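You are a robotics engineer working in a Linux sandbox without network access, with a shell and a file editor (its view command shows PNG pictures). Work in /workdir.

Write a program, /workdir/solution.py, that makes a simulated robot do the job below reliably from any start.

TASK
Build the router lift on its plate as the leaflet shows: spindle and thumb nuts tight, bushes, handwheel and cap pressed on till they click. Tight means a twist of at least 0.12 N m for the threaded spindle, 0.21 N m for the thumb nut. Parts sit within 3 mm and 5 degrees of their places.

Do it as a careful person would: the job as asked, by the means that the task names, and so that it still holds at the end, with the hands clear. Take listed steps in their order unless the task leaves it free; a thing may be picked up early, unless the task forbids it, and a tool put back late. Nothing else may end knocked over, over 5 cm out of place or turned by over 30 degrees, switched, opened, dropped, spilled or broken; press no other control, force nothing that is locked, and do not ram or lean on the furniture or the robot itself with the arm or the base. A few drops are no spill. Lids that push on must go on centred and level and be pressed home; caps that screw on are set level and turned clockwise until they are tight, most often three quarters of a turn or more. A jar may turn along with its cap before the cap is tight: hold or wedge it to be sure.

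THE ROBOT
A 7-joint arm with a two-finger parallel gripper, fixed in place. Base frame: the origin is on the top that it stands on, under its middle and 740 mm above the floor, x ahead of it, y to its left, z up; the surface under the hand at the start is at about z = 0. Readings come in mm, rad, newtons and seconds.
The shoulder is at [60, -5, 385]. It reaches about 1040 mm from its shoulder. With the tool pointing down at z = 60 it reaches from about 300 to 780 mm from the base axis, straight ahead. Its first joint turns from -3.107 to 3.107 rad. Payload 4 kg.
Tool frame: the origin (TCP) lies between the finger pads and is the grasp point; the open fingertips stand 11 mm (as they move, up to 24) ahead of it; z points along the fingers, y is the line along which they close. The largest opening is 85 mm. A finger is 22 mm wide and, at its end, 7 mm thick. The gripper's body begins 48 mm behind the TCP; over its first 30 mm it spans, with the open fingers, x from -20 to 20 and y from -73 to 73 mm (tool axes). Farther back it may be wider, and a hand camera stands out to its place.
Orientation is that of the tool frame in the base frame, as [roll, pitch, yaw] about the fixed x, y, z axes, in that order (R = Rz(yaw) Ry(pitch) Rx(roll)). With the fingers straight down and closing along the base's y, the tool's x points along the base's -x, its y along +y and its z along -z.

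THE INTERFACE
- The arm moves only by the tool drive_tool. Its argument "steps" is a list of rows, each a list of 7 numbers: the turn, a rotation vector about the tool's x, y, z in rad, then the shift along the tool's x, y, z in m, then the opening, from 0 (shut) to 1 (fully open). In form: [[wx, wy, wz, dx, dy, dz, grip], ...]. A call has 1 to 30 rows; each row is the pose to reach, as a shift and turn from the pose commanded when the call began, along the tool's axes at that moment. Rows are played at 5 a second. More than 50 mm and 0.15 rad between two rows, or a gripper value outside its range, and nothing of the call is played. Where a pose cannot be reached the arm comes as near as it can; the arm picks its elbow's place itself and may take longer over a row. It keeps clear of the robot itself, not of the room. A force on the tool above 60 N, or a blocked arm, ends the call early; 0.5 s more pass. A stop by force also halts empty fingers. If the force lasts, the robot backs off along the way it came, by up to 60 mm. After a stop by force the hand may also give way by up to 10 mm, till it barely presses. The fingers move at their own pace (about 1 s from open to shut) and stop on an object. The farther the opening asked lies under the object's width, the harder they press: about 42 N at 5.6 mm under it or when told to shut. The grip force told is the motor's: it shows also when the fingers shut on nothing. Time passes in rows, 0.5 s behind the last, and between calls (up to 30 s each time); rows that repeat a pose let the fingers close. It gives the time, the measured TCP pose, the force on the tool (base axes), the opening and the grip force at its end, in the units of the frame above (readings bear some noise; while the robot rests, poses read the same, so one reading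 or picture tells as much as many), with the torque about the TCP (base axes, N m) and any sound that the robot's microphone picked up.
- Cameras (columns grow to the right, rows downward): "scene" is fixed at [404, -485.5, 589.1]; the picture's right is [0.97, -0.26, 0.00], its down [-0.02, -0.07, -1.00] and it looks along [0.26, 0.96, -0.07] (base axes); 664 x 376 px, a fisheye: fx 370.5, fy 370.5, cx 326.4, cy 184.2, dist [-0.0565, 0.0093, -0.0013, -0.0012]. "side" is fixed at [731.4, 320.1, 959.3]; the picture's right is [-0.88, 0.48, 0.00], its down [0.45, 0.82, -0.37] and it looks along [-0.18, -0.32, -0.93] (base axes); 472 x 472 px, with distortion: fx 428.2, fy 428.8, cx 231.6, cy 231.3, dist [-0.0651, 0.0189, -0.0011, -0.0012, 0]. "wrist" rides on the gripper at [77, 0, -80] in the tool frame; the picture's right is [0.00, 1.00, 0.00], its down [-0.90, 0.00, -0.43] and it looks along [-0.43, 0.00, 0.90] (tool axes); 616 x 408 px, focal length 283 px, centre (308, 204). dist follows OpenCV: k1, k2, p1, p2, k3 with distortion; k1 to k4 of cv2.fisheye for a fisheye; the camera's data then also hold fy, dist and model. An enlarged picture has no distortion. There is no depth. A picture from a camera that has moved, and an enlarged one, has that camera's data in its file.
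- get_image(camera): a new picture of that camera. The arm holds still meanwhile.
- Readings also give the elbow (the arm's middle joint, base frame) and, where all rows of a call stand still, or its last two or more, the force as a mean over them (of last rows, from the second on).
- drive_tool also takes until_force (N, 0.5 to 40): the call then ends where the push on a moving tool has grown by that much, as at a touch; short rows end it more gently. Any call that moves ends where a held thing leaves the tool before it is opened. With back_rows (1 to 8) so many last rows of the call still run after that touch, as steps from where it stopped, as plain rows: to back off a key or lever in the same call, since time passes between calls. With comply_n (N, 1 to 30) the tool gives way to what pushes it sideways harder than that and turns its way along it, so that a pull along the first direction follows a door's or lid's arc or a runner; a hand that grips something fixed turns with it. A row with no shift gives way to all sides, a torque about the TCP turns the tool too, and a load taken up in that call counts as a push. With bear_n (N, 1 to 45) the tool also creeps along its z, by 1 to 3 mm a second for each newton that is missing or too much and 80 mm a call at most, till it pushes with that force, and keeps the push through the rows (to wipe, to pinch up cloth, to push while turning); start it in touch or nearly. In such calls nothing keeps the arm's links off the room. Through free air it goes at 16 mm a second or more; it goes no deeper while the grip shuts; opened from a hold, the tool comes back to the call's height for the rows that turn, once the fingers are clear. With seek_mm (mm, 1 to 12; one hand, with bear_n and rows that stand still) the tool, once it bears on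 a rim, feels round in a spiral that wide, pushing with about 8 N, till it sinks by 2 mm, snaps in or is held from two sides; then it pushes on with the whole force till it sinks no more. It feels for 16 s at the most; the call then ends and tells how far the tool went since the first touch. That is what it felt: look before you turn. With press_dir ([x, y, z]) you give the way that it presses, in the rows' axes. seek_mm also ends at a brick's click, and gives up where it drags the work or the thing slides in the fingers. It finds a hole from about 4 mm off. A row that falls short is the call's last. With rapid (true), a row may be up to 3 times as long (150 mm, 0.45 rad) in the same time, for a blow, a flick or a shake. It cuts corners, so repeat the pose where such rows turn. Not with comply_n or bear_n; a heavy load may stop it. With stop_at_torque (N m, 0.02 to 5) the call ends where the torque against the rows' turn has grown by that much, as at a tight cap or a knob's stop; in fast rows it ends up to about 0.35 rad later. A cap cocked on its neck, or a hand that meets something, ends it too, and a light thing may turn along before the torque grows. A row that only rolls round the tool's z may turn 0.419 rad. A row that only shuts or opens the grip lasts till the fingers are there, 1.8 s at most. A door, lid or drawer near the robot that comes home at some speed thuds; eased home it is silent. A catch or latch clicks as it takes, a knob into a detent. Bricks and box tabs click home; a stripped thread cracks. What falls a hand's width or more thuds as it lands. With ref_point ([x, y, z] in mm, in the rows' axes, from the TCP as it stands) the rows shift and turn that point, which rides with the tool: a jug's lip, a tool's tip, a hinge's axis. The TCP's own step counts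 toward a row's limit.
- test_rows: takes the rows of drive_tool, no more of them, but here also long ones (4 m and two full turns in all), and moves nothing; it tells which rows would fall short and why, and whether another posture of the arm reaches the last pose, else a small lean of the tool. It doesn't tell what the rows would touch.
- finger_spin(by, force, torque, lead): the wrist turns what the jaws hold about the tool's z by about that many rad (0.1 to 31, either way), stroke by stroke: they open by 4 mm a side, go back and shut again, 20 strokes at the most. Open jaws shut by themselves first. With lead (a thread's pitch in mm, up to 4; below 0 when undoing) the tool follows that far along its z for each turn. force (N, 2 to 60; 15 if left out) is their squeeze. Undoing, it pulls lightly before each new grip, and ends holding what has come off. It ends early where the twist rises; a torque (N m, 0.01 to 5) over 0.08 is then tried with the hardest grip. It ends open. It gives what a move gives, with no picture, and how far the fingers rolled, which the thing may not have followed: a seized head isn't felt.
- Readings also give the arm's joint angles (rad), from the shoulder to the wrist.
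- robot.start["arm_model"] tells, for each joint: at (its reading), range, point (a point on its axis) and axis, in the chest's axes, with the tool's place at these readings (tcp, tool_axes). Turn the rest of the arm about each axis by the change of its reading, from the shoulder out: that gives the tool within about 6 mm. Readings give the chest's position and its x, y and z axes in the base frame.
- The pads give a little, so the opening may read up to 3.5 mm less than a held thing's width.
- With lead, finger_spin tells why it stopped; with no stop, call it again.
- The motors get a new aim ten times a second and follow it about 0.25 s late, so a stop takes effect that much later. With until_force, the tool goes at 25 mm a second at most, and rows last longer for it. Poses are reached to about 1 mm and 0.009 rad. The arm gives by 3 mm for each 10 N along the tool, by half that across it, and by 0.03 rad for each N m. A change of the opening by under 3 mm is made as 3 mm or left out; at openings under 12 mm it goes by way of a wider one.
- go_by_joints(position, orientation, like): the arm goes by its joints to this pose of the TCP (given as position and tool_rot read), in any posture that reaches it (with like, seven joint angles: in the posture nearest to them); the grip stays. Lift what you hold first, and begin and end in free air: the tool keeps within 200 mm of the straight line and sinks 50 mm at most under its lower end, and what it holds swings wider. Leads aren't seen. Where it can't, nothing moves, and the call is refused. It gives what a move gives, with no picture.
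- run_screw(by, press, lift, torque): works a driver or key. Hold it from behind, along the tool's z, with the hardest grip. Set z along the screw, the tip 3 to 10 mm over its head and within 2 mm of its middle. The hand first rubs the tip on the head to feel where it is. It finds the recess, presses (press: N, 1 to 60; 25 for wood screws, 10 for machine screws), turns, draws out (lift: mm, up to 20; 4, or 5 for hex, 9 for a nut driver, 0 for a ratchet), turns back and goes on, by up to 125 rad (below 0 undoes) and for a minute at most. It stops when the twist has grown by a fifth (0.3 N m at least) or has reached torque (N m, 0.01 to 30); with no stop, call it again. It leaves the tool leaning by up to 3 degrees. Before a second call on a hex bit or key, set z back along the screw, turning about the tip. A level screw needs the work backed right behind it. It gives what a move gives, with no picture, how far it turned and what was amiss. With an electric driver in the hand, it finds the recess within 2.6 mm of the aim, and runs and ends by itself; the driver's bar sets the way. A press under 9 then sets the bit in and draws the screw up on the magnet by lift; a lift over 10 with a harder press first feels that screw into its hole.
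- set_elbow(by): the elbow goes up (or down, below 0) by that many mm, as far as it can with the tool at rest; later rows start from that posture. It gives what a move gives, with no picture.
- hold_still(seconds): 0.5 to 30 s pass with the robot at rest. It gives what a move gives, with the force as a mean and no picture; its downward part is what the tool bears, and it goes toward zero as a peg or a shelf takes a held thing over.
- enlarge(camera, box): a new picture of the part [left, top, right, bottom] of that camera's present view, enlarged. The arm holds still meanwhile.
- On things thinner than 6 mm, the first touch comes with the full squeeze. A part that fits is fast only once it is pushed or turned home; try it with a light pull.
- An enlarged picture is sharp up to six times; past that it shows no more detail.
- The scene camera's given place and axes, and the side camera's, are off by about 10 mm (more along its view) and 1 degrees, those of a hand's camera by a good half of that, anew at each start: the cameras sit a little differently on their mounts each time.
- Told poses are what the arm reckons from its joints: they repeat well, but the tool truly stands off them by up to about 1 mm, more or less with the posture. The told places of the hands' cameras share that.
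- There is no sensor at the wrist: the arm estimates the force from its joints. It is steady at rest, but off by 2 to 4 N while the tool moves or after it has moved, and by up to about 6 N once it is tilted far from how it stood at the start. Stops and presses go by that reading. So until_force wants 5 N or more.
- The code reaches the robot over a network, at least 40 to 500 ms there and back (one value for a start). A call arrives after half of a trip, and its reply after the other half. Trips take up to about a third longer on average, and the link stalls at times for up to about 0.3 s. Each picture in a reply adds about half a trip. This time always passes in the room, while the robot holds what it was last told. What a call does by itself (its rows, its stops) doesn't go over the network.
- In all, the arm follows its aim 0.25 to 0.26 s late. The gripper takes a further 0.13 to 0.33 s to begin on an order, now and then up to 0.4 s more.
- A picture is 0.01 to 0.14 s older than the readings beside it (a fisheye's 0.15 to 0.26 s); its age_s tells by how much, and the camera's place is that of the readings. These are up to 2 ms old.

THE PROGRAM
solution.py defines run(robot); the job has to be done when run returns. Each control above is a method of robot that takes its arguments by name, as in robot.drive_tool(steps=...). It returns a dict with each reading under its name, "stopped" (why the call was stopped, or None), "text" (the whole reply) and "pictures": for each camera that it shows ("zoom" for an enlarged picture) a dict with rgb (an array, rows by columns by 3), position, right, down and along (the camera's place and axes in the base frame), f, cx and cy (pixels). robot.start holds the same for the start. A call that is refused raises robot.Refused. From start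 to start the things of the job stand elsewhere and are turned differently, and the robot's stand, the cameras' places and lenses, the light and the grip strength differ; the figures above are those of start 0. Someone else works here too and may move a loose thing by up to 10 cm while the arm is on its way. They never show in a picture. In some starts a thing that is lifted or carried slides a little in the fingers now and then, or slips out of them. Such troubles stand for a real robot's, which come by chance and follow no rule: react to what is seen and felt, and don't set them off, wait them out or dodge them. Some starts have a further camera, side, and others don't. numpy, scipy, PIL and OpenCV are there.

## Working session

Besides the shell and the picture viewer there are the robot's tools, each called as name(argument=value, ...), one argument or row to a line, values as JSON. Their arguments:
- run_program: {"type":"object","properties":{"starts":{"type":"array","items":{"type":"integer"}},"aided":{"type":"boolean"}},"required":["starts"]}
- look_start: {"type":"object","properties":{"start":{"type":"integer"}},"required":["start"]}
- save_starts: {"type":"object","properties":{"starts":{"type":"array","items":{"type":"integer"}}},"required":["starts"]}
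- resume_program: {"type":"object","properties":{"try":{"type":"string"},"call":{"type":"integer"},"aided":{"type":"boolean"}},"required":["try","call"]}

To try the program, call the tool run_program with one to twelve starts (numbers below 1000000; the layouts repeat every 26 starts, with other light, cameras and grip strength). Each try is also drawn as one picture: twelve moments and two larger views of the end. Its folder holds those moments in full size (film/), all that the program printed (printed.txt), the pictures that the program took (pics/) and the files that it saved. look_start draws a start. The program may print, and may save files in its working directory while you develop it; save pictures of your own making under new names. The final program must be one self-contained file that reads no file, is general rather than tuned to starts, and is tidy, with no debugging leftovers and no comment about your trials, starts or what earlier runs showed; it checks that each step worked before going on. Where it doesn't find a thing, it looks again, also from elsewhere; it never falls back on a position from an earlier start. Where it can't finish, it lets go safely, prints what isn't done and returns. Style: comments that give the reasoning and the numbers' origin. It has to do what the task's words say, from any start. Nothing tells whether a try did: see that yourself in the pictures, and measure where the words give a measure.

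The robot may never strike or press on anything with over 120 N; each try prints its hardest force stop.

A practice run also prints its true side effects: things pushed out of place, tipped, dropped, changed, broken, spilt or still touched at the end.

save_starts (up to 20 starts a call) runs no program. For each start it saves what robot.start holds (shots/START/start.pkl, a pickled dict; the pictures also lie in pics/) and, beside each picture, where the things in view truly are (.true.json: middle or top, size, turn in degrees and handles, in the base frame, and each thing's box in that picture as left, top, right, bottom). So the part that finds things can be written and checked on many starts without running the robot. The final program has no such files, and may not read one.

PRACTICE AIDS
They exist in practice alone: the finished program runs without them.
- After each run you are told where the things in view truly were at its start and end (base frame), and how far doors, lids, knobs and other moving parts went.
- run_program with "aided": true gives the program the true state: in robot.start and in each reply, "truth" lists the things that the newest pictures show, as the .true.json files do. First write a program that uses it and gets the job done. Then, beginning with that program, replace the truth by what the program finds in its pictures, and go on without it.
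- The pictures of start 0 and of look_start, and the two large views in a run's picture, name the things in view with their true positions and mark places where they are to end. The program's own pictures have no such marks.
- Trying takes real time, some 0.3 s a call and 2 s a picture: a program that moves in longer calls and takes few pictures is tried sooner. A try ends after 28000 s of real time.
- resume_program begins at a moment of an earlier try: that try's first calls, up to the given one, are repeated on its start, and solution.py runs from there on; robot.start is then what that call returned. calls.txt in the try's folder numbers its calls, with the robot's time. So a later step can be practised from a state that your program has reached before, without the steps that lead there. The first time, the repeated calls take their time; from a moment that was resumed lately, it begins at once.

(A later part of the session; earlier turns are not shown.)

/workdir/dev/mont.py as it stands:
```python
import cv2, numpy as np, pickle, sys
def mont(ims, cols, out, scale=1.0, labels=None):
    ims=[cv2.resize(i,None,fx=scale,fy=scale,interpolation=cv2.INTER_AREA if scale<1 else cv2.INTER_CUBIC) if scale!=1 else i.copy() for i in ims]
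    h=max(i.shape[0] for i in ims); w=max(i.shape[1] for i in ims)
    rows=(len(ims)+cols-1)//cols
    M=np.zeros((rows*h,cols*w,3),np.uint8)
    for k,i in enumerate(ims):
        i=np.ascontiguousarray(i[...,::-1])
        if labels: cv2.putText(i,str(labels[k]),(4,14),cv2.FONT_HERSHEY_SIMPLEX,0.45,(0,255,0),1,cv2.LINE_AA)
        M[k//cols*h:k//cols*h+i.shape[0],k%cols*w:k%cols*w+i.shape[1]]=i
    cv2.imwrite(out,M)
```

View /workdir/tmp/m.png

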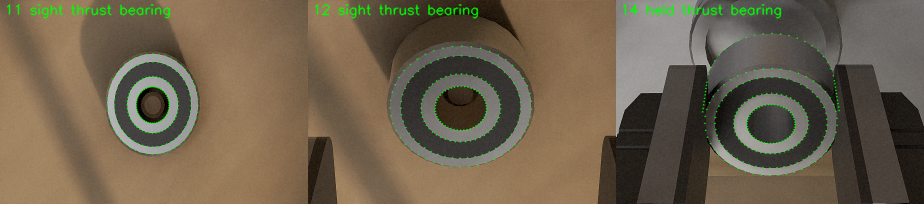

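```bash
cd /workdir/dev; ls -la; cat mk.sh; cat p1_base.py
```

```text
total 128
drwxr-xr-x 2 agent agent  4096 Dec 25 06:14 .
drwxr-xr-x 9 agent agent  4096 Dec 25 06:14 ..
-rw-r--r-- 1 agent agent  1706 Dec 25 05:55 c0.py
-rw-r--r-- 1 agent agent  1781 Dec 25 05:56 c1.py
-rw-r--r-- 1 agent agent   667 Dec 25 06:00 c2.py
-rw-r--r-- 1 agent agent  1797 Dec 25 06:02 c3.py
-rw-r--r-- 1 agent agent   434 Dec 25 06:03 c4.py
-rw-r--r-- 1 agent agent  1781 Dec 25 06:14 dbg.py
-rw-r--r-- 1 agent agent  1398 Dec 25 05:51 e1.py
-rw-r--r-- 1 agent agent  1949 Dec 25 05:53 e2.py
-rw-r--r-- 1 agent agent  2174 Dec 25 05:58 e3.py
-rw-r--r-- 1 agent agent  2209 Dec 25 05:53 lib0.py
-rw-r--r-- 1 agent agent   184 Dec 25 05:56 m0.npy
-rwxr-xr-x 1 agent agent   116 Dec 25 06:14 mk.sh
-rw-r--r-- 1 agent agent   658 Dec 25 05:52 mont.py
-rw-r--r-- 1 agent agent  3190 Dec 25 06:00 off.py
-rw-r--r-- 1 agent agent   494 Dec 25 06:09 ol.py
-rw-r--r-- 1 agent agent  6772 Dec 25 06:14 p1_base.py
-rw-r--r-- 1 agent agent 11073 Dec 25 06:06 p2_vision.py
-rw-r--r-- 1 agent agent  4701 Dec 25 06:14 p3_plate.py
-rw-r--r-- 1 agent agent  2470 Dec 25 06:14 p4_parts.py
-rw-r--r-- 1 agent agent  7566 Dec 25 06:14 p5_job.py
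-rw-r--r-- 1 agent agent   852 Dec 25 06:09 r1.py
-rw-r--r-- 1 agent agent   943 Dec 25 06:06 show.py
-rw-r--r-- 1 agent agent  1628 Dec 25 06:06 t1.py
-rw-r--r-- 1 agent agent  1852 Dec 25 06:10 t2.py
-rw-r--r-- 1 agent agent   688 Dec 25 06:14 t3.py
#!/bin/bash
cd /workdir/dev; cat p[0-9]_*.py dbg.py $1 > ../solution.py; python3 -m py_compile ../solution.py; date
"""Builds the router lift on its plate, step by step as the leaflet shows."""
import cv2
import numpy as np
from scipy.optimize import least_squares
from scipy.spatial.transform import Rotation

# ---------------------------------------------------------------- poses (4 x 4, mm and rad)


def frame(position=(0, 0, 0), turn=(0, 0, 0)):
    """A pose from a position and a rotation vector or matrix."""
    pose = np.eye(4)
    turn = np.asarray(turn, float)
    pose[:3, :3] = turn if turn.ndim == 2 else Rotation.from_rotvec(turn).as_matrix()
    pose[:3, 3] = position
    return pose


def shift(x=0.0, y=0.0, z=0.0):
    return frame((x, y, z))


def spin(angle):
    return frame(turn=(0, 0, angle))


def inverse(pose):
    return frame(-pose[:3, :3].T @ pose[:3, 3], pose[:3, :3].T)


def apply(pose, points):
    return np.asarray(points, float) @ pose[:3, :3].T + pose[:3, 3]


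def turn_of(pose):
    return Rotation.from_matrix(pose[:3, :3]).as_rotvec()


def heading(pose):
    """The direction of a pose's x axis, seen from above."""
    return np.arctan2(pose[1, 0], pose[0, 0])


def slant(pose):
    """The angle between a pose's z axis and the vertical."""
    return np.arccos(min(1.0, abs(pose[2, 2])))


def wrap(angle):
    return (angle + np.pi) % (2 * np.pi) - np.pi


def between(first, second, share):
    """The pose that lies this share of the straight way from one pose to another."""
    step = inverse(first) @ second
    return first @ frame(step[:3, 3] * share, turn_of(step) * share)


def tool_down(position, yaw, lean=0.0):
    """Fingers down and the camera towards `yaw`; they lean about their closing line,
    the tips going towards the camera's side for lean > 0."""
    return shift(*position) @ spin(yaw) @ frame(turn=(np.pi, 0, 0)) @ frame(turn=(0, lean, 0))


def at_height(pose, z):
    return shift(z=z - pose[2, 3]) @ pose


# ---------------------------------------------------------------- the arm

FULL_OPENING = 85.0
# The hand camera in the tool frame, as told: columns right, down, along; pitched by 25.5 degrees.
TOLD_MOUNT = frame((77, 0, -79.5)) @ frame(turn=(0, np.radians(-25.5), 0)) @ spin(np.pi / 2)


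class Trouble(Exception):
    """A step did not work out."""


class Dropped(Trouble):
    """The part has left the fingers."""


def fingertip(opening):
    """How far the tips stand ahead of the TCP. They swing on 57 mm links: 11 mm ahead when
    open, 24 mm when shut."""
    return np.sqrt(57.15 ** 2 - (opening / 2 - 5.5) ** 2) - 32.6


class Arm:
    """Moves the tool through absolute poses. drive_tool counts from the pose last commanded,
    which is not told, so that pose is tracked as `aim`."""

    def __init__(self, robot):
        self.robot = robot
        self.opening = FULL_OPENING
        self.mount = TOLD_MOUNT.copy()
        self.whole_picture = robot.get_image(camera="wrist")["pictures"]["wrist"]
        self.take(robot.start)
        self.aim = self.pose.copy()

    def take(self, reply):
        self.reply = reply
        self.pose = frame(reply["position"], Rotation.from_euler("xyz", reply["tool_rot"]).as_matrix())
        self.width = reply["grip_width"]
        return reply

    def call(self, name, **arguments):
        """Any control that moves the arm by itself; the aim is then where the tool stands."""
        reply = self.take(getattr(self.robot, name)(**arguments))
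        self.aim = self.pose.copy()
        return reply

    def play(self, poses, **options):
        """Plays poses as rows, 30 to a call. Returns why it was stopped, or None."""
        grip = float(np.clip(self.opening / FULL_OPENING, 0, 1))
        for first in range(0, len(poses), 30):
            chunk = poses[first:first + 30]
            steps = [inverse(self.aim) @ pose for pose in chunk]
            rows = [[*map(float, turn_of(step)), *map(float, step[:3, 3] / 1000), grip] for step in steps]
            reply = self.take(self.robot.drive_tool(steps=rows, **options))
            if reply["stopped"] or "out of reach" in reply["text"]:
                self.aim = self.stopped_at([self.aim] + chunk)
                return reply["stopped"] or "out of reach"
            self.aim = chunk[-1].copy()
        return None

    def stopped_at(self, poses):
        """After a touch the commanded pose lies on the rows' line, as far along as the tool got."""
        if "on the row's line" not in self.reply["text"]:
            return self.pose.copy()
        line = [between(a, b, share) for a, b in zip(poses, poses[1:]) for share in np.linspace(0, 1, 21)]
        return min(line, key=lambda pose: np.linalg.norm(pose[:3, 3] - self.pose[:3, 3]))

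    def rows(self, goals, step, turn=0.12):
        """Poses along straight lines through the goals, at most `step` mm and `turn` rad apart."""
        poses, last = [], self.aim
        for goal in goals:
            way = inverse(last) @ goal
            count = int(np.ceil(max(np.linalg.norm(way[:3, 3]) / step, np.linalg.norm(turn_of(way)) / turn, 1)))
            poses += [between(last, goal, (k + 1) / count) for k in range(count)]
            last = goal
        return poses

    def move(self, *goals, step=40.0):
        """A move through free air. The last row is repeated, so that the arm is at rest."""
        stopped = self.play(self.rows(goals, step) + [goals[-1]])
        if stopped:
            raise Trouble(f"the arm stopped on its way: {stopped}")
        # Readings scatter by 0.3 mm: they correct the tracked aim only by half.
        self.aim = between(self.aim, self.pose, 0.5)

    def set_opening(self, opening):
        self.opening = opening
        return self.play([self.aim] * 2)

    def look(self, points=None, margin=8.0):
        """A picture from the hand camera, enlarged round these points (base frame) if given."""
        if points is None:
            picture = self.robot.get_image(camera="wrist")["pictures"]["wrist"]
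        else:
            whole = self.whole_picture
            height, width = whole["rgb"].shape[:2]
            seen = apply(inverse(self.pose @ self.mount), points)
            depth = np.maximum(seen[:, 2:], 20)
            pixels = seen[:, :2] / depth * whole["f"] + (whole["cx"], whole["cy"])
            low = (pixels - margin * whole["f"] / depth).min(0)
            high = (pixels + margin * whole["f"] / depth).max(0)
            # Past six times an enlargement shows nothing new.
            size = np.array([width, height]) * np.clip(max((high - low) / (width, height)), 1 / 6, 0.99)
            corner = np.clip((low + high - size) / 2, 0, (width, height) - size)
            box = [int(v) for v in (*corner, *(corner + size))]
            picture = self.robot.enlarge(camera="wrist", box=box)["pictures"]["zoom"]
        return View(picture, self.mount)
```

```bash
cd /workdir/dev; cat p2_vision.py
```

```text
# ---------------------------------------------------------------- seeing: edges against outlines


class Outline:
    """Points on a thing's sharp edges, with the edges' directions, in the thing's own frame."""

    def __init__(self, points, tangents):
        self.points, self.tangents = np.asarray(points, float), np.asarray(tangents, float)

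    def __add__(self, other):
        return Outline(np.vstack([self.points, other.points]), np.vstack([self.tangents, other.tangents]))

    def moved(self, pose):
        return Outline(apply(pose, self.points), self.tangents @ pose[:3, :3].T)

    def only(self, keep):
        return Outline(self.points[keep], self.tangents[keep])


def circle(radius, z, x=0.0, y=0.0, count=48):
    angle = (np.arange(count) + 0.5) * 2 * np.pi / count
    cos, sin, flat = np.cos(angle), np.sin(angle), np.zeros(count)
    return Outline(np.c_[x + radius * cos, y + radius * sin, z + flat], np.c_[-sin, cos, flat])


def line(start, end, spacing=4.0):
    start, end = np.array(start, float), np.array(end, float)
    length = np.linalg.norm(end - start)
    count = max(2, int(length / spacing))
    share = (np.arange(count)[:, None] + 0.5) / count
    return Outline(start + share * (end - start), np.tile((end - start) / length, (count, 1)))


def rectangle(x0, x1, y0, y1, z, spacing=4.0):
    corners = [(x0, y0, z), (x1, y0, z), (x1, y1, z), (x0, y1, z)]
    return join(line(corners[k - 1], corners[k], spacing) for k in range(4))


def join(outlines):
    first, *rest = outlines
    return sum(rest, first)


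def blur(image, sigma):
    return cv2.GaussianBlur(image, (0, 0), sigma)


def sample(image, pixels):
    """Values between pixels; zero outside the image."""
    flat = pixels.reshape(-1, pixels.shape[-2], 2).astype(np.float32)
    values = cv2.remap(image, flat[..., 0], flat[..., 1], cv2.INTER_LINEAR)
    return values.reshape(pixels.shape[:-1] + image.shape[2:])


def edge_field(tones):
    """Each pixel's edge as (cos, sin) of twice its direction, scaled by the contrast round about.
    So faint and strong edges count alike, and it doesn't matter which side is the brighter: on
    bare metal that changes with every view. Also returns the gradient that grain alone makes."""
    gx, gy = (cv2.Sobel(tones, cv2.CV_32F, dx, 1 - dx, scale=0.125) for dx in (1, 0))
    xx, yy, xy = (gx * gx).sum(2), (gy * gy).sum(2), (gx * gy).sum(2)
    grain = max(float(np.sqrt(np.median((xx + yy)[xx + yy > 0]))), 0.015)
    field = np.dstack([xx - yy, 2 * xy]) / (blur(xx + yy, 2.5) + (3 * grain) ** 2)[..., None]
    return field.astype(np.float32), grain


class View:
    """One picture of the hand camera, with the tool's pose at that moment."""

    def __init__(self, picture, mount):
        self.rgb = picture["rgb"]
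        axes = np.array([picture["right"], picture["down"], picture["along"]], float).T
        # The picture tells its pose more finely than the joint readings do.
        self.tool = frame(picture["position"], Rotation.from_matrix(axes).as_matrix()) @ inverse(TOLD_MOUNT)
        self.camera = self.tool @ mount
        self.focal = picture["f"]
        self.centre = np.array([picture["cx"], picture["cy"]]) - 0.5
        # The root evens out the grain of dark and bright places.
        self.tones = blur(np.sqrt(self.rgb.astype(np.float32) + 4), 0.9)
        self.field, self.grain = edge_field(self.tones)

    def project(self, points, camera=None):
        seen = apply(inverse(self.camera if camera is None else camera), points)
        return seen[..., :2] / np.maximum(seen[..., 2:], 1.0) * self.focal + self.centre

    def inside(self, pixels, border=3):
        height, width = self.rgb.shape[:2]
        return ((pixels >= border) & (pixels < (width - border, height - border))).all(-1)

    def pixels_per_mm(self, points):
        return self.focal / max(float(np.median(apply(inverse(self.camera), points)[..., 2])), 20.0)

    def trace(self, outline):
        """Where an outline (base frame) shows, and its unit normals there."""
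        pixels = self.project(outline.points)
        along = self.project(outline.points + 0.1 * outline.tangents) - pixels
        along /= np.linalg.norm(along, axis=1, keepdims=True) + 1e-12
        return pixels, np.c_[along[:, 1], -along[:, 0]]

    def edges_near(self, outline, reach):
        """For each point the clearest edge within `reach` mm that runs its way:
        (where, normal, whether there is one)."""
        pixels, normals = self.trace(outline)
        span = max(reach * self.pixels_per_mm(outline.points), 1.5)
        offsets = np.arange(-np.ceil(span) - 1, np.ceil(span) + 1.1, 0.5)
        probes = pixels[:, None] + normals[:, None] * offsets[:, None]
        slope = np.linalg.norm(np.gradient(sample(self.tones, probes), 0.5, axis=1), axis=2)
        aligned = (sample(self.field, probes) * doubled(normals)[:, None]).sum(2)
        left, middle, right = slope[:, :-2], slope[:, 1:-1], slope[:, 2:]
        peak = (middle >= left) & (middle > right) & (middle > 2.5 * self.grain) & (aligned[:, 1:-1] > 0.2)
        worth = np.sqrt(middle) * peak * np.exp(-(offsets[1:-1] / span) ** 2) * (abs(offsets[1:-1]) <= span)
        rows, best = np.arange(len(pixels)), worth.argmax(1)
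        a, b, c = left[rows, best], middle[rows, best], right[rows, best]
        offset = offsets[1:-1][best] + 0.25 * np.clip((a - c) / (a - 2 * b + c - 1e-9), -1, 1)
        found = (worth[rows, best] > 0) & self.inside(pixels, span + 3)
        return pixels + normals * offset[:, None], normals, found

    def from_above(self, corner, size, z, grid):
        """The picture as a map of the level plane at height z, and which of it is in view."""
        x, y = np.meshgrid(*(corner[k] + grid * np.arange(int(size[k] / grid)) for k in (0, 1)))
        points = np.dstack([x, y, np.full(x.shape, z)])
        pixels = self.project(points)
        fine = self.pixels_per_mm(points[self.inside(pixels)]) * grid if self.inside(pixels).any() else 1
        tones = blur(self.tones, 0.4 * fine) if fine > 1.5 else self.tones
        return sample(tones, pixels), self.inside(pixels)


def doubled(normals):
    return np.c_[normals[:, 0] ** 2 - normals[:, 1] ** 2, 2 * normals[:, 0] * normals[:, 1]]


def match_map(view, outline, corner, size, grid, yaws=(0.0,)):
    """How well a level outline (its z in the base frame) fits at each place of a map: the best
    score over the yaws, and that yaw."""
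    layers = []
    for z in np.unique(outline.points[:, 2].round(1)):
        tones, valid = view.from_above(corner, size, z, grid)
        valid = cv2.erode(valid.astype(np.uint8), np.ones((5, 5), np.uint8))
        field = blur(edge_field(tones)[0] * valid[..., None], 0.8)
        layers.append((field, outline.only(outline.points[:, 2].round(1) == z)))
    half = int(np.linalg.norm(outline.points[:, :2], axis=1).max() / grid) + 2
    scores = []
    for yaw in yaws:
        score = 0
        for field, layer in layers:
            turned = layer.moved(spin(yaw))
            kernel = np.zeros((2 * half + 1, 2 * half + 1, 2), np.float32)
            cells = np.round(turned.points[:, :2] / grid).astype(int) + half
            np.add.at(kernel, (cells[:, 1], cells[:, 0]), -doubled(turned.tangents))
            for k in (0, 1):
                score = score + cv2.filter2D(field[..., k], -1, kernel[..., k], borderType=cv2.BORDER_CONSTANT)
        scores.append(score / len(outline.points))
    return np.max(scores, axis=0), np.asarray(yaws)[np.argmax(scores, axis=0)]


def peaks(score, count, apart):
    """The cells (column, row) of the highest scores that lie `apart` cells from each other."""
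    score, cells = score.copy(), []
    for _ in range(count):
        row, column = np.unravel_index(score.argmax(), score.shape)
        cells.append((int(column), int(row)))
        cv2.circle(score, cells[-1], int(apart), -1.0, -1)
    return cells


def nudged(pose, change):
    """A pose shifted along, and turned about, its own axes."""
    return pose @ frame(change[:3], change[3:])


def sweep(view, outline, pose, spans, pitch):
    """Tries the outline on a grid of nudges of its pose, up to `spans` (3 shifts, 3 turns), so
    fine that its points move by `pitch` mm from one to the next. Returns the best pose."""
    pixels, normals = view.trace(outline.moved(pose))
    scale = view.pixels_per_mm(apply(pose, outline.points))
    motions, grids = [], []
    for axis in np.flatnonzero(spans):
        change = np.eye(6)[axis] * spans[axis]
        motion = (view.project(apply(nudged(pose, change), outline.points))
                  - view.project(apply(nudged(pose, -change), outline.points))) / 2
        steps = int(np.ceil(np.linalg.norm(motion, axis=1).max() / scale / pitch))
        motions.append(motion / spans[axis])
        grids.append(np.linspace(-spans[axis], spans[axis], 2 * steps + 1))
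    changes = np.stack(np.meshgrid(*grids), -1).reshape(-1, len(grids))
    field = blur(view.field, max(0.6 * pitch * scale, 0.5))
    wanted, motions = doubled(normals), np.array(motions)
    scores = np.concatenate([
        (sample(field, pixels + np.tensordot(changes[k:k + 4000], motions, 1)) * wanted).sum((1, 2))
        for k in range(0, len(changes), 4000)])
    best = np.zeros(6)
    best[np.flatnonzero(spans)] = changes[scores.argmax()]
    return nudged(pose, best)


def refine(views, outline, pose, doubts, reaches=(0.8, 0.5, 0.35), prior=None):
    """Fits a pose to the edges near its outline. `doubts` tells how far each of the six nudges may
    be expected to go from the prior pose (0: not at all). Returns the pose and the share of the
    outline that lies on edges."""
    doubts = np.asarray(doubts, float)
    free = np.flatnonzero(doubts)
    prior = pose if prior is None else prior

    def posed(values):
        change = np.zeros(6)
        change[free] = values * doubts[free]
        return nudged(pose, change)

    values, share = np.zeros(len(free)), 0.0
    for reach in reaches:
        placed = outline.moved(posed(values))
        sights = [(view, view.pixels_per_mm(placed.points), *view.edges_near(placed, reach)) for view in views]

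        def misses(trial):
            points = apply(posed(trial), outline.points)
            return np.concatenate([((view.project(points) - edges) * normals).sum(1)[found] / scale
                                   for view, scale, edges, normals, found in sights])

        def costs(trial):
            # Misses count in tenths of a mm, and only slowly beyond a third of the reach.
            soft, miss = reach / 3, misses(trial)
            away = inverse(prior) @ posed(trial)
            return np.r_[np.sign(miss) * np.sqrt(np.log1p((miss / soft) ** 2)) * soft / 0.3,
                         np.r_[away[:3, 3], turn_of(away)][free] / doubts[free]]

        values = least_squares(costs, values, max_nfev=12).x
        finest = max(0.2, 0.6 / min(sight[1] for sight in sights))
        share = float((abs(misses(values)) < finest).sum()) / (len(views) * len(outline.points))
    return posed(values), share
```

```bash
cd /workdir/dev; cat p3_plate.py; cat p4_parts.py
```

```text
# ---------------------------------------------------------------- the plate and the camera's mount
# Sizes were measured with the hand camera. The plate's frame has its origin on the spindle's
# axis, level with the board that the kit lies on; x runs along the row of studs and bosses, and
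# y points away from the router's hole.

BOARD_Z = 20.0
PLATE_TOP, BOSS_TOP, CUP_TOP = 10.0, 30.0, 22.0
ROD_X, STUD_X = 60.0, 105.0
PLATE_EDGE = rectangle(-125, 125, -100, 35, PLATE_TOP)
PLATE_RINGS = join([circle(20.1, PLATE_TOP, 0, -52), circle(13.3, CUP_TOP), circle(16.4, CUP_TOP)]
                   + [circle(radius, BOSS_TOP, x) for x in (-ROD_X, ROD_X) for radius in (6.25, 19.35)])


def find_plate(arm):
    """The plate's rough pose, from high above. Looks from further places until it shows."""
    outline = (PLATE_EDGE + PLATE_RINGS).moved(shift(z=BOARD_Z))
    for azimuth, radius in ((0, 540), (0.5, 520), (-0.5, 520), (0, 400), (0, 650), (1.1, 500), (-1.1, 500)):
        spot = radius * np.array([np.cos(azimuth), np.sin(azimuth)])
        overhead = tool_down((*spot, 430), azimuth, 0.3)
        # The plain posture: elbow up in the arm's plane, and the last joint in mid range.
        arm.call("go_by_joints", position=[float(v) for v in overhead[:3, 3]],
                 orientation=[float(v) for v in Rotation.from_matrix(overhead[:3, :3]).as_euler("xyz")],
                 like=[azimuth, 0.4, 0, 1.3, 0, 1.1, 0])
        view = arm.look()
        corner, grid = spot - (400, 400), 2.5
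        score, yaw = match_map(view, outline, corner, (800, 800), grid, np.radians(np.arange(0, 360, 2)))
        column, row = peaks(score, 1, 1)[0]
        pose = frame((*(corner + grid * np.array([column, row])), BOARD_Z), (0, 0, yaw[row, column]))
        pose, share = refine([view], PLATE_EDGE + PLATE_RINGS, pose, (10, 10, 10, 0, 0, 0.05), (5, 3, 2))
        note("plate", view, (PLATE_EDGE + PLATE_RINGS).moved(pose), score[row, column], share, pose[:3, 3], heading(pose))
        if share > 0.5:
            return pose
    raise Trouble("the plate is not to be seen")


def calibrate(arm, plate):
    """Finds the hand camera's true mount (it is off by up to 10 mm) and the plate's exact pose.
    Turning the hand shows the camera's place across the tool, a second height its direction,
    and leaning its place along the tool. Returns the plate's pose."""
    outline = PLATE_RINGS + PLATE_EDGE
    views = []
    state = np.zeros(12)
    # Expected errors: the mount's as told; the plate's of a first sight, but it lies level.
    doubts = np.array([8, 8, 8, 0.02, 0.02, 0.02, 30, 30, 10, 0.002, 0.002, 0.1])

    def unpack(values):
        return nudged(TOLD_MOUNT, values[:6] * doubts[:6]), nudged(plate, values[6:] * doubts[6:])

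    def solve(sights, values):
        def costs(trial):
            mount, pose = unpack(trial)
            points = apply(pose, outline.points)
            misses = np.concatenate([
                ((view.project(points, view.tool @ mount) - edges) * normals).sum(1)[found] / scale
                for view, scale, edges, normals, found in sights])
            return np.r_[np.sign(misses) * np.sqrt(np.log1p((misses / 0.4) ** 2)) / 3, trial]
        return least_squares(costs, values, max_nfev=25).x

    sights = []
    outward = np.arctan2(plate[1, 3], plate[0, 3])
    stations = ((0, 290, 0), (1.5, 290, 0), (1.5, 185, 0), (0.75, 185, 0.4), (0, 185, 0),
                (0, 200, -0.3), (-0.75, 185, 0.4), (-1.5, 185, 0), (-1.5, 290, 0))
    for yaw, height, lean in stations:
        pose = unpack(state)[1]
        spot = apply(pose, (0, -20, height))
        spot[:2] -= height * np.tan(lean) * 0.5 * np.array([np.cos(outward + yaw), np.sin(outward + yaw)])
        arm.move(tool_down(spot, outward + yaw, lean))
        known = len(sights) > 2
        view = arm.look(apply(pose, PLATE_RINGS.points), 8 if known else 25)
        seen = sweep(view, outline, pose, (6, 6, 0, 0, 0, 0) if known else (24, 24, 0, 0, 0, 0.03), 1.0)
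        seen, share = refine([view], outline, seen, (3, 3, 8, 0.02, 0.02, 0.02), (2.5, 1.5, 0.8, 0.5))
        seen, share = refine([view], PLATE_RINGS, seen, (1, 1, 1, 0.005, 0.005, 0.005), (0.5,))
        note("calib", view, outline.moved(seen), share, (inverse(pose) @ seen)[:3, 3])
        if share < 0.4:
            continue
        placed = outline.moved(seen)
        sights.append((view, view.pixels_per_mm(placed.points), *view.edges_near(placed, 0.5)))
        state = solve(sights, state)
        arm.mount = unpack(state)[0]
    if len(sights) < 6:
        raise Trouble("the plate shows too poorly to calibrate the camera")
    note("mount", None, None, state * doubts)
    return unpack(state)[1]


# ---------------------------------------------------------------- the parts


class Round:
    """A turned part. Its frame stands on the middle of its foot, with z up its axis.

    rings: (radius, z) of the edges that show from above.
    barrels: (radius, from z, to z) of its outer faces, whose flanks show from the side.
    width, depth: what the fingers close on, and how far below the top their tips go."""

    def __init__(self, name, height, rings, barrels, width, depth):
        self.name, self.height, self.width, self.depth = name, height, width, depth
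        self.rings, self.barrels = rings, barrels
        self.radius = max(barrel[0] for barrel in barrels)
        self.top = join(circle(radius, z) for radius, z in rings)

    def sides(self, eye):
        """The flanks, and the near half of each lower rim, as seen from `eye` (the part's frame)."""
        towards, distance = np.arctan2(eye[1], eye[0]), np.hypot(eye[0], eye[1])
        pieces = []
        for radius, low, high in self.barrels:
            graze = np.arccos(min(1.0, radius / distance))
            for side in (-1, 1):
                foot = radius * np.array([np.cos(towards + side * graze), np.sin(towards + side * graze)])
                pieces.append(line((*foot, low), (*foot, high), max(1.0, (high - low) / 24)))
            rim = circle(radius, low)
            pieces.append(rim.only(rim.points[:, :2] @ eye[:2] > radius ** 2))
        return join(pieces)


BEARING = Round("thrust bearing", 12, [(4.5, 12), (7, 12), (10.5, 12), (12.4, 12)], [(13, 0.6, 11.4)], 26, 6)
ROD = Round("guide rod", 118, [(4.5, 118)], [(6, 2.5, 115.5)], 12, 22)
BUFFER = Round("rubber buffer", 8, [(6.55, 8), (19.35, 8)], [(19.9, 0.6, 7.4)], 40, 6.5)
BUSH = Round("bush", 27, [(6.4, 27), (11.9, 27)], [(12.45, 23, 26.4)], 25, 4)
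SPINDLE = Round("threaded spindle", 145, [(2.8, 145)], [(4, 92, 143)], 8, 24)
TUBE = Round("pillar tube", 108, [(4.55, 108), (8.4, 108)], [(8.95, 0.6, 107.4)], 18, 22)
COLLAR = Round("brass collar", 18, [(4.25, 18), (11.4, 18)], [(11.95, 10.5, 17.4)], 24, 6.5)
WASHER = Round("pillar washer", 3, [(4.4, 3), (10.4, 3)], [(10.95, 0.6, 2.4)], 22, 5)
SCALE = Round("scale ring", 9, [(4.4, 9), (19.4, 9)], [(19.95, 0.6, 8.4)], 40, 7)
NUT = Round("thumb nut", 14, [(4.2, 14), (14.1, 14)], [(14.7, 4.6, 13.4)], 29, 10)
WHEEL = Round("handwheel", 35, [(9.3, 35), (27.45, 35)], [(27.95, 18, 34.4)], 56, 15)
CAP = Round("hub cap", 16, [(13, 14)], [(13, 4, 14)], 26, 10)
```

```bash
cd /workdir/dev; cat p5_job.py; cat dbg.py; cat t3.py; cat show.py; cat ol.py
```

```text
# ---------------------------------------------------------------- handling

SHOULDER = np.array([60.0, 0.0, 385.0])
# The wrist lies 310 mm behind the TCP. Upper arm (421) and forearm (314) hold it 262 to 715 mm
# from the shoulder while the elbow stays 0.1 rad and more off its limits.
WRIST, NEAREST, FARTHEST = 310.0, 262.0, 715.0
PAD_HALF = 11.0


def stretch(pose):
    return np.linalg.norm(apply(pose, (0, 0, -WRIST)) - SHOULDER)


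def outward(point):
    return np.arctan2(point[1] - SHOULDER[1], point[0] - SHOULDER[0])


def lean_for(points, yaw):
    """The least lean with which the TCP reaches all these points."""
    for lean in sorted(np.arange(-0.5, 0.91, 0.05), key=abs):
        if all(NEAREST <= stretch(tool_down(point, yaw, lean)) <= FARTHEST for point in points):
            return lean
    raise Trouble("it lies out of reach")


def within_reach(pose):
    """The pose, drawn towards the shoulder as far as need be."""
    while stretch(pose) > FARTHEST:
        pose = shift(*-3 * np.array([np.cos(outward(pose[:, 3])), np.sin(outward(pose[:, 3]))])) @ pose
    return pose


class Builder:
    def __init__(self, arm, plate):
        self.arm, self.plate = arm, plate
        self.board = plate[2, 3]
        self.front = heading(plate) - np.pi / 2
        self.skyline = 145.0      # the highest thing on the board
        self.part = self.hold = None

    def on_plate(self, x=0.0, y=0.0, z=0.0):
        return self.plate @ shift(x, y, z)

    def travel(self, goal):
        """Up over everything, across, and down."""
        arm = self.arm
        hang = 26 if self.part is None else max(26, -(arm.aim[:3, :3] @ self.hold[:3, 3])[2])
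        level = self.board + self.skyline + 15 + hang
        start = within_reach(at_height(arm.aim, max(level, arm.aim[2, 3])))
        end = within_reach(at_height(goal, max(level, goal[2, 3])))
        first = at_height(arm.aim, min(arm.aim[2, 3] + 30, start[2, 3]))
        last = at_height(goal, min(goal[2, 3] + 30, end[2, 3]))
        arm.move(within_reach(first), start, start, end, end, within_reach(last), goal, step=40 if self.part is None else 30)

    def sight(self, part, guess, span, doubts=(2, 2, 0.7, 0, 0, 0), views=()):
        """Fits a standing part in a new picture."""
        view = self.arm.look(apply(guess, part.top.points), span + 3)
        pose = sweep(view, part.top, guess, (span, span, 0, 0, 0, 0), 0.3)
        pose, share = refine([view, *views], part.top, pose, doubts)
        note("sight " + part.name, view, part.top.moved(pose), share, (inverse(guess) @ pose)[:3, 3])
        return pose, share, view

    def look_down(self, point):
        """Brings the camera straight over a point."""
        yaw = outward(point)
        for lean in np.arange(0, 0.8, 0.1):
            pose = tool_down((0, 0, 0), yaw, lean)
            spot = np.r_[point[:2] - apply(pose, self.arm.mount[:3, 3])[:2], self.board + self.skyline + 42]
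            pose = shift(*spot) @ pose
            while stretch(pose) < NEAREST:
                pose = shift(z=10) @ pose
            if stretch(pose) <= FARTHEST:
                break
        self.travel(pose)

    def sink(self, drop, step, force=7.0):
        """Straight down until it touches. Tells whether it did."""
        arm = self.arm
        goal = shift(z=-drop) @ arm.aim
        stopped = arm.play(arm.rows([goal], step) + [goal], until_force=force)
        if stopped and "force" not in stopped:
            raise Trouble(stopped)
        return stopped is not None

    def pick(self, part, guess):
        arm = self.arm
        self.look_down(apply(guess, (0, 0, part.height)))
        pose, share, view = self.sight(part, guess, 5)
        top = apply(pose, (0, 0, part.height))
        yaw = outward(top)
        lean = lean_for([top + (0, 0, 10), top + (0, 0, 60)], yaw)
        grip = self.grip_pose(part, pose, yaw, lean)
        arm.opening = part.width + 14
        self.travel(shift(z=part.depth + 22) @ grip)
        pose, share, view = self.sight(part, pose, 3, views=[view])
        grip = self.grip_pose(part, pose, yaw, lean)
        arm.move(shift(z=part.depth + 4) @ grip)
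        if self.sink(part.depth + 4, 3):
            raise Trouble("the fingers met something")
        arm.set_opening(0)
        self.part, self.hold = part, inverse(arm.pose) @ pose
        note("gripped", None, None, arm.width, self.hold[:3, 3], arm.reply["ft_force"], arm.reply["gripper_force"], lean)
        self.hold[1, 3] = 0
        arm.move(shift(z=32) @ arm.aim, step=8)

    def grip_pose(self, part, pose, yaw, lean):
        """The tool's pose to take a standing part. Leaning, a corner of the fingertips is lowest;
        it goes to the part's gripping depth, 4 mm beside the part's axis."""
        tilt = tool_down((0, 0, 0), yaw, lean)
        share = min(1.0, abs(lean) / 0.15)
        corner = apply(tilt, (-np.sign(lean) * 8, 0, fingertip(part.width)))
        touch = apply(tilt, (-np.sign(lean) * 4 * share, 0, fingertip(part.width) - part.depth / 2))
        top = apply(pose, (0, 0, part.height))
        return shift(top[0] - touch[0], top[1] - touch[1], top[2] - part.depth - corner[2]) @ tilt

    def check_hold(self):
        """Sees how the part sits in the fingers."""
        arm, part = self.arm, self.part
        guess = arm.pose @ self.hold
        outline = part.top + part.sides(apply(inverse(guess), (arm.pose @ arm.mount)[:3, 3]))
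        view = arm.look(apply(guess, outline.points), 6)
        guess = view.tool @ self.hold
        pose = sweep(view, outline, guess, (2, 2, 2, 0, 0, 0), 0.3)
        pose, share = refine([view], outline, pose, (2, 2, 2, 0.02, 0.02, 0))
        hold = inverse(view.tool) @ pose
        note("held " + part.name, view, outline.moved(pose), share, hold[:3, 3] - self.hold[:3, 3], inverse(view.tool)[:3, :3] @ pose[:3, :3] @ turn_of(inverse(guess) @ pose), arm.width)
        return hold

    def tool_for(self, target, yaw):
        """The tool's pose that stands the held part upright on the target."""
        axis = self.hold[:3, 2]
        pose = tool_down((0, 0, 0), yaw, np.arctan2(axis[0], -axis[2]))
        return shift(*(target[:3, 3] - apply(pose, self.hold[:3, 3]))) @ pose

    def foot(self):
        return (self.arm.pose @ self.hold)[2, 3] - self.board

    def fit(self, target, entry, seat, yaw):
        """Lowers the held part from its entry height down to its seat."""
        arm = self.arm
        level = lambda z: self.tool_for(at_height(target, self.board + z), yaw)
        self.travel(level(entry + 14))
        self.check_hold()
        for attempt, (dx, dy) in enumerate([(0, 0)] + [(0.9 * np.cos(a), 0.9 * np.sin(a)) for a in np.arange(6) * np.pi / 3 * 1]):
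            arm.move(shift(dx, dy) @ level(entry + 3))
            touched = self.sink(min(9, entry + 5 - seat), 1.3)
            note("entry", None, None, touched, self.foot(), (arm.pose @ self.hold)[:2, 3] - target[:2, 3], arm.reply["ft_force"])
            if not touched and self.foot() > seat + 1:
                touched = self.sink(self.foot() - seat + 2, 2.5, 9)
                note("seat", None, None, touched, self.foot(), (arm.pose @ self.hold)[:2, 3] - target[:2, 3], arm.reply["ft_force"])
            if self.foot() < seat + 1.5:
                return
            if self.foot() < entry - 3:
                return
        raise Trouble("no way in")

    def release(self, rise=30):
        arm = self.arm
        arm.set_opening(self.part.width + 10)
        self.part = self.hold = None
        arm.move(shift(z=rise) @ arm.aim, step=15)


import pickle, time
np.set_printoptions(suppress=True, precision=3, linewidth=200)
LOG = []
def note(tag, view=None, outline=None, *values):
    k = len(LOG)
    print(f"[{k}] {tag}", *[np.round(v, 3) if not isinstance(v, (str, type(None))) else v for v in values], flush=True)
    item = dict(tag=tag, values=values)
    if view is not None:
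        item.update(jpg=cv2.imencode('.png', view.rgb)[1], tool=view.tool, camera=view.camera, focal=view.focal, centre=view.centre,
                    px=None if outline is None else view.project(outline.points), outline=None if outline is None else (outline.points, outline.tangents))
    LOG.append(item)
def dump():
    pickle.dump(LOG, open('log.pkl', 'wb'))
class Counter:
    def __init__(s, robot): s._r = robot; s.n = 0; s.start = robot.start; s.Refused = robot.Refused
    def __getattr__(s, name):
        f = getattr(s._r, name)
        def g(**kw):
            s.n += 1; r = f(**kw)
            t = r.get('text', '')
            for ln in t.split('\n'):
                if ln and ln.split(':')[0] not in ('time_s','position','tool_rot','ft_force','torque','grip_width','gripper_force','joint angles','elbow','chest position','chest axes',"joints allow a turn about the tool's z of",'taken') and 'times; it has' not in ln and "on the row's line" not in ln:
                    print(f'   <{s.n} {name}> {ln}')
            return r
        return g
def setup(robot, state=None):
    arm = Arm(robot)
    if state is None:
        arm.move(at_height(arm.pose, 430))
        plate = calibrate(arm, find_plate(arm))
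    else:
        plate, arm.mount = map(np.array, state); arm.opening = arm.width
    print('STATE', (plate.round(6).tolist(), arm.mount.round(6).tolist()), 'call', robot.n)
    return arm, Builder(arm, plate)

def run(robot):
  robot=Counter(robot)
  try:
    arm,b=setup(robot)
    def done(part,x,z):
        b.look_down(b.on_plate(x,0,z)[:3,3]); p=b.sight(part,b.on_plate(x,0,z),3,(2,2,3,0,0,0))[0]; print('CALL',robot.n); return p
    b.pick(BEARING,b.on_plate(-180,-110,0)); b.fit(b.on_plate(),22,17,b.front); b.release(); done(BEARING,0,18)
    tops={}
    for x,tx in ((-60,195),(60,255)):
        b.pick(ROD,b.on_plate(tx,40,0)); b.fit(b.on_plate(x),30,10,b.front); b.release(); tops[x]=done(ROD,x,10)
    for x,tx in ((-60,-250),(60,-320)):
        b.pick(BUFFER,b.on_plate(tx,-110,0)); b.fit(tops[x],128,62,b.front+np.sign(x)*np.pi/4); b.release(80); done(BUFFER,x,30)
  finally: dump()
import sys,glob,pickle,cv2,numpy as np
from mont import mont
def load(run): return pickle.load(open(glob.glob(f'/workdir/runs/{run}*/log.pkl')[0],'rb'))
def img(l,over=True,g=0.75):
    im=cv2.imdecode(l['jpg'],1); im=(255*(im/255.)**g).astype(np.uint8)
    if over and l['px'] is not None:
        for x,y in l['px']:
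            if abs(x)<5000 and abs(y)<5000: cv2.circle(im,(int(x*16),int(y*16)),14,(0,255,0),-1,cv2.LINE_AA,4)
    return im
if __name__=='__main__':
    L=load(sys.argv[1]); ks=[]
    for a in sys.argv[2].split(','):
        if a[0].isdigit():
            b=a.split('-'); ks+=list(range(int(b[0]),int(b[-1])+1))
        else: ks+=[k for k,l in enumerate(L) if a in l['tag']]
    ks=[k for k in ks if k<len(L) and 'jpg' in L[k]]
    sc=float(sys.argv[3]) if len(sys.argv)>3 else 0.5
    mont([img(L[k],len(sys.argv)<5) for k in ks],min(len(ks),int(1850/(616*sc))),'/workdir/tmp/m.png',sc,[f"{k} {L[k]['tag']}" for k in ks])
# offline helpers: load the program's parts
import glob,sys
for f in sorted(glob.glob('/workdir/dev/p[0-9]_*.py')): exec(open(f).read())
exec(open('/workdir/dev/dbg.py').read())
from show import load,img
from mont import mont
def view_of(l):
    v=View.__new__(View); v.rgb=cv2.imdecode(l['jpg'],1); v.tool=l['tool']; v.camera=l['camera']; v.focal=l['focal']; v.centre=l['centre']
    v.tones = blur(np.sqrt(v.rgb.astype(np.float32) + 4), 0.9); v.field, v.grain = edge_field(v.tones); return v
```

```bash
cd /workdir/dev; python3 - <<'E'
s=open('dbg.py').read()
s=s.replace("not isinstance(v, (str, type(None)))","not isinstance(v, (str, bool, np.bool_, type(None)))")
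s=s.replace("'taken')","'taken','mean force')").replace("and 'times; it has' not in ln","and 'times; it has' not in ln and 'mean force' not in ln")
open('dbg.py','w').write(s)
E
./mk.sh t3.py; cat ../runs/008*/printed.txt | tail -40; ls /workdir /workdir/start0/pics
```

```text
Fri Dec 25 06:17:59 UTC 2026
[0] plate 0.907 0.762 [537.872  16.516  14.491] 2.359
[1] calib 0.878 [-0.313 -0.295  3.394]
[2] calib 0.836 [-5.288 -0.99  -0.218]
[3] calib 0.795 [-0.35  -0.535  0.12 ]
[4] calib 0.964 [-0.19  -0.902  0.335]
[5] calib 0.866 [ 0.362 -0.226  0.112]
[6] calib 0.89 [ 0.335  0.291 -0.029]
[7] calib 0.917 [ 0.217 -0.097 -0.575]
[8] calib 0.961 [ 0.111  0.338 -0.046]
[9] calib 0.961 [-0.142 -0.097 -0.317]
[10] mount [-1.068 -0.749 -2.231  0.003 -0.     0.005 -1.541 -2.847  4.708 -0.001  0.001 -0.005]
STATE ([[-0.705777, -0.708434, -0.000916, 540.971589], [0.708434, -0.705777, -0.000201, 17.448394], [-0.000504, -0.000791, 1.0, 19.19949], [0.0, 0.0, 0.0, 1.0]], [[-0.004752, -0.904037, -0.427427, 78.636348], [0.999987, -0.005122, -0.000285, -1.06807], [-0.001931, -0.427423, 0.90405, -81.190898], [0.0, 0.0, 0.0, 1.0]]) call 22
   <23 drive_tool> mean force: [0.17, -0.9, 0.88]
[11] sight thrust bearing 1.0 [ 0.233 -0.592 -0.245]
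[12] sight thrust bearing 1.0 [ 0.021 -0.017  0.302]
   <29 drive_tool> mean force: [0.68, -0.8, 0.84]
[13] gripped 25.2 [ 0.149 -0.775 29.969] [ 0.6 -0.9  1. ] 50.7 -0.0
[14] held thrust bearing 0.936 [-0.723 -0.146  0.518] [ 0.    -0.008  0.   ] 25.2
Traceback (most recent call last):
  File "solution.py", line 739, in run
    b.pick(BEARING,b.on_plate(-180,-110,0)); b.fit(b.on_plate(),22,17,b.front); b.release(); done(BEARING,0,18)
                                             ~~~~~^^^^^^^^^^^^^^^^^^^^^^^^^^^^
  File "solution.py", line 681, in fit
    note("entry", None, None, touched, self.foot(), (arm.pose @ self.hold)[:2, 3] - target[:2, 3], arm.reply["ft_force"])
    ~~~~^^^^^^^^^^^^^^^^^^^^^^^^^^^^^^^^^^^^^^^^^^^^^^^^^^^^^^^^^^^^^^^^^^^^^^^^^^^^^^^^^^^^^^^^^^^^^^^^^^^^^^^^^^^^^^^^^
  File "solution.py", line 703, in note
    print(f"[{k}] {tag}", *[np.round(v, 3) if not isinstance(v, (str, type(None))) else v for v in values], flush=True)
                            ~~~~~~~~^^^^^^
numpy._core._exceptions._UFuncOutputCastingError: Cannot cast ufunc 'multiply' output from dtype('float64') to dtype('bool') with casting rule 'same_kind'
/workdir:
__pycache__
dev
pics
runs
shots
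solution.py
start0
tmp

/workdir/start0/pics:
000_scene.json
000_scene.png
000_side.json
000_side.png
000_wrist.json
000_wrist.png
```

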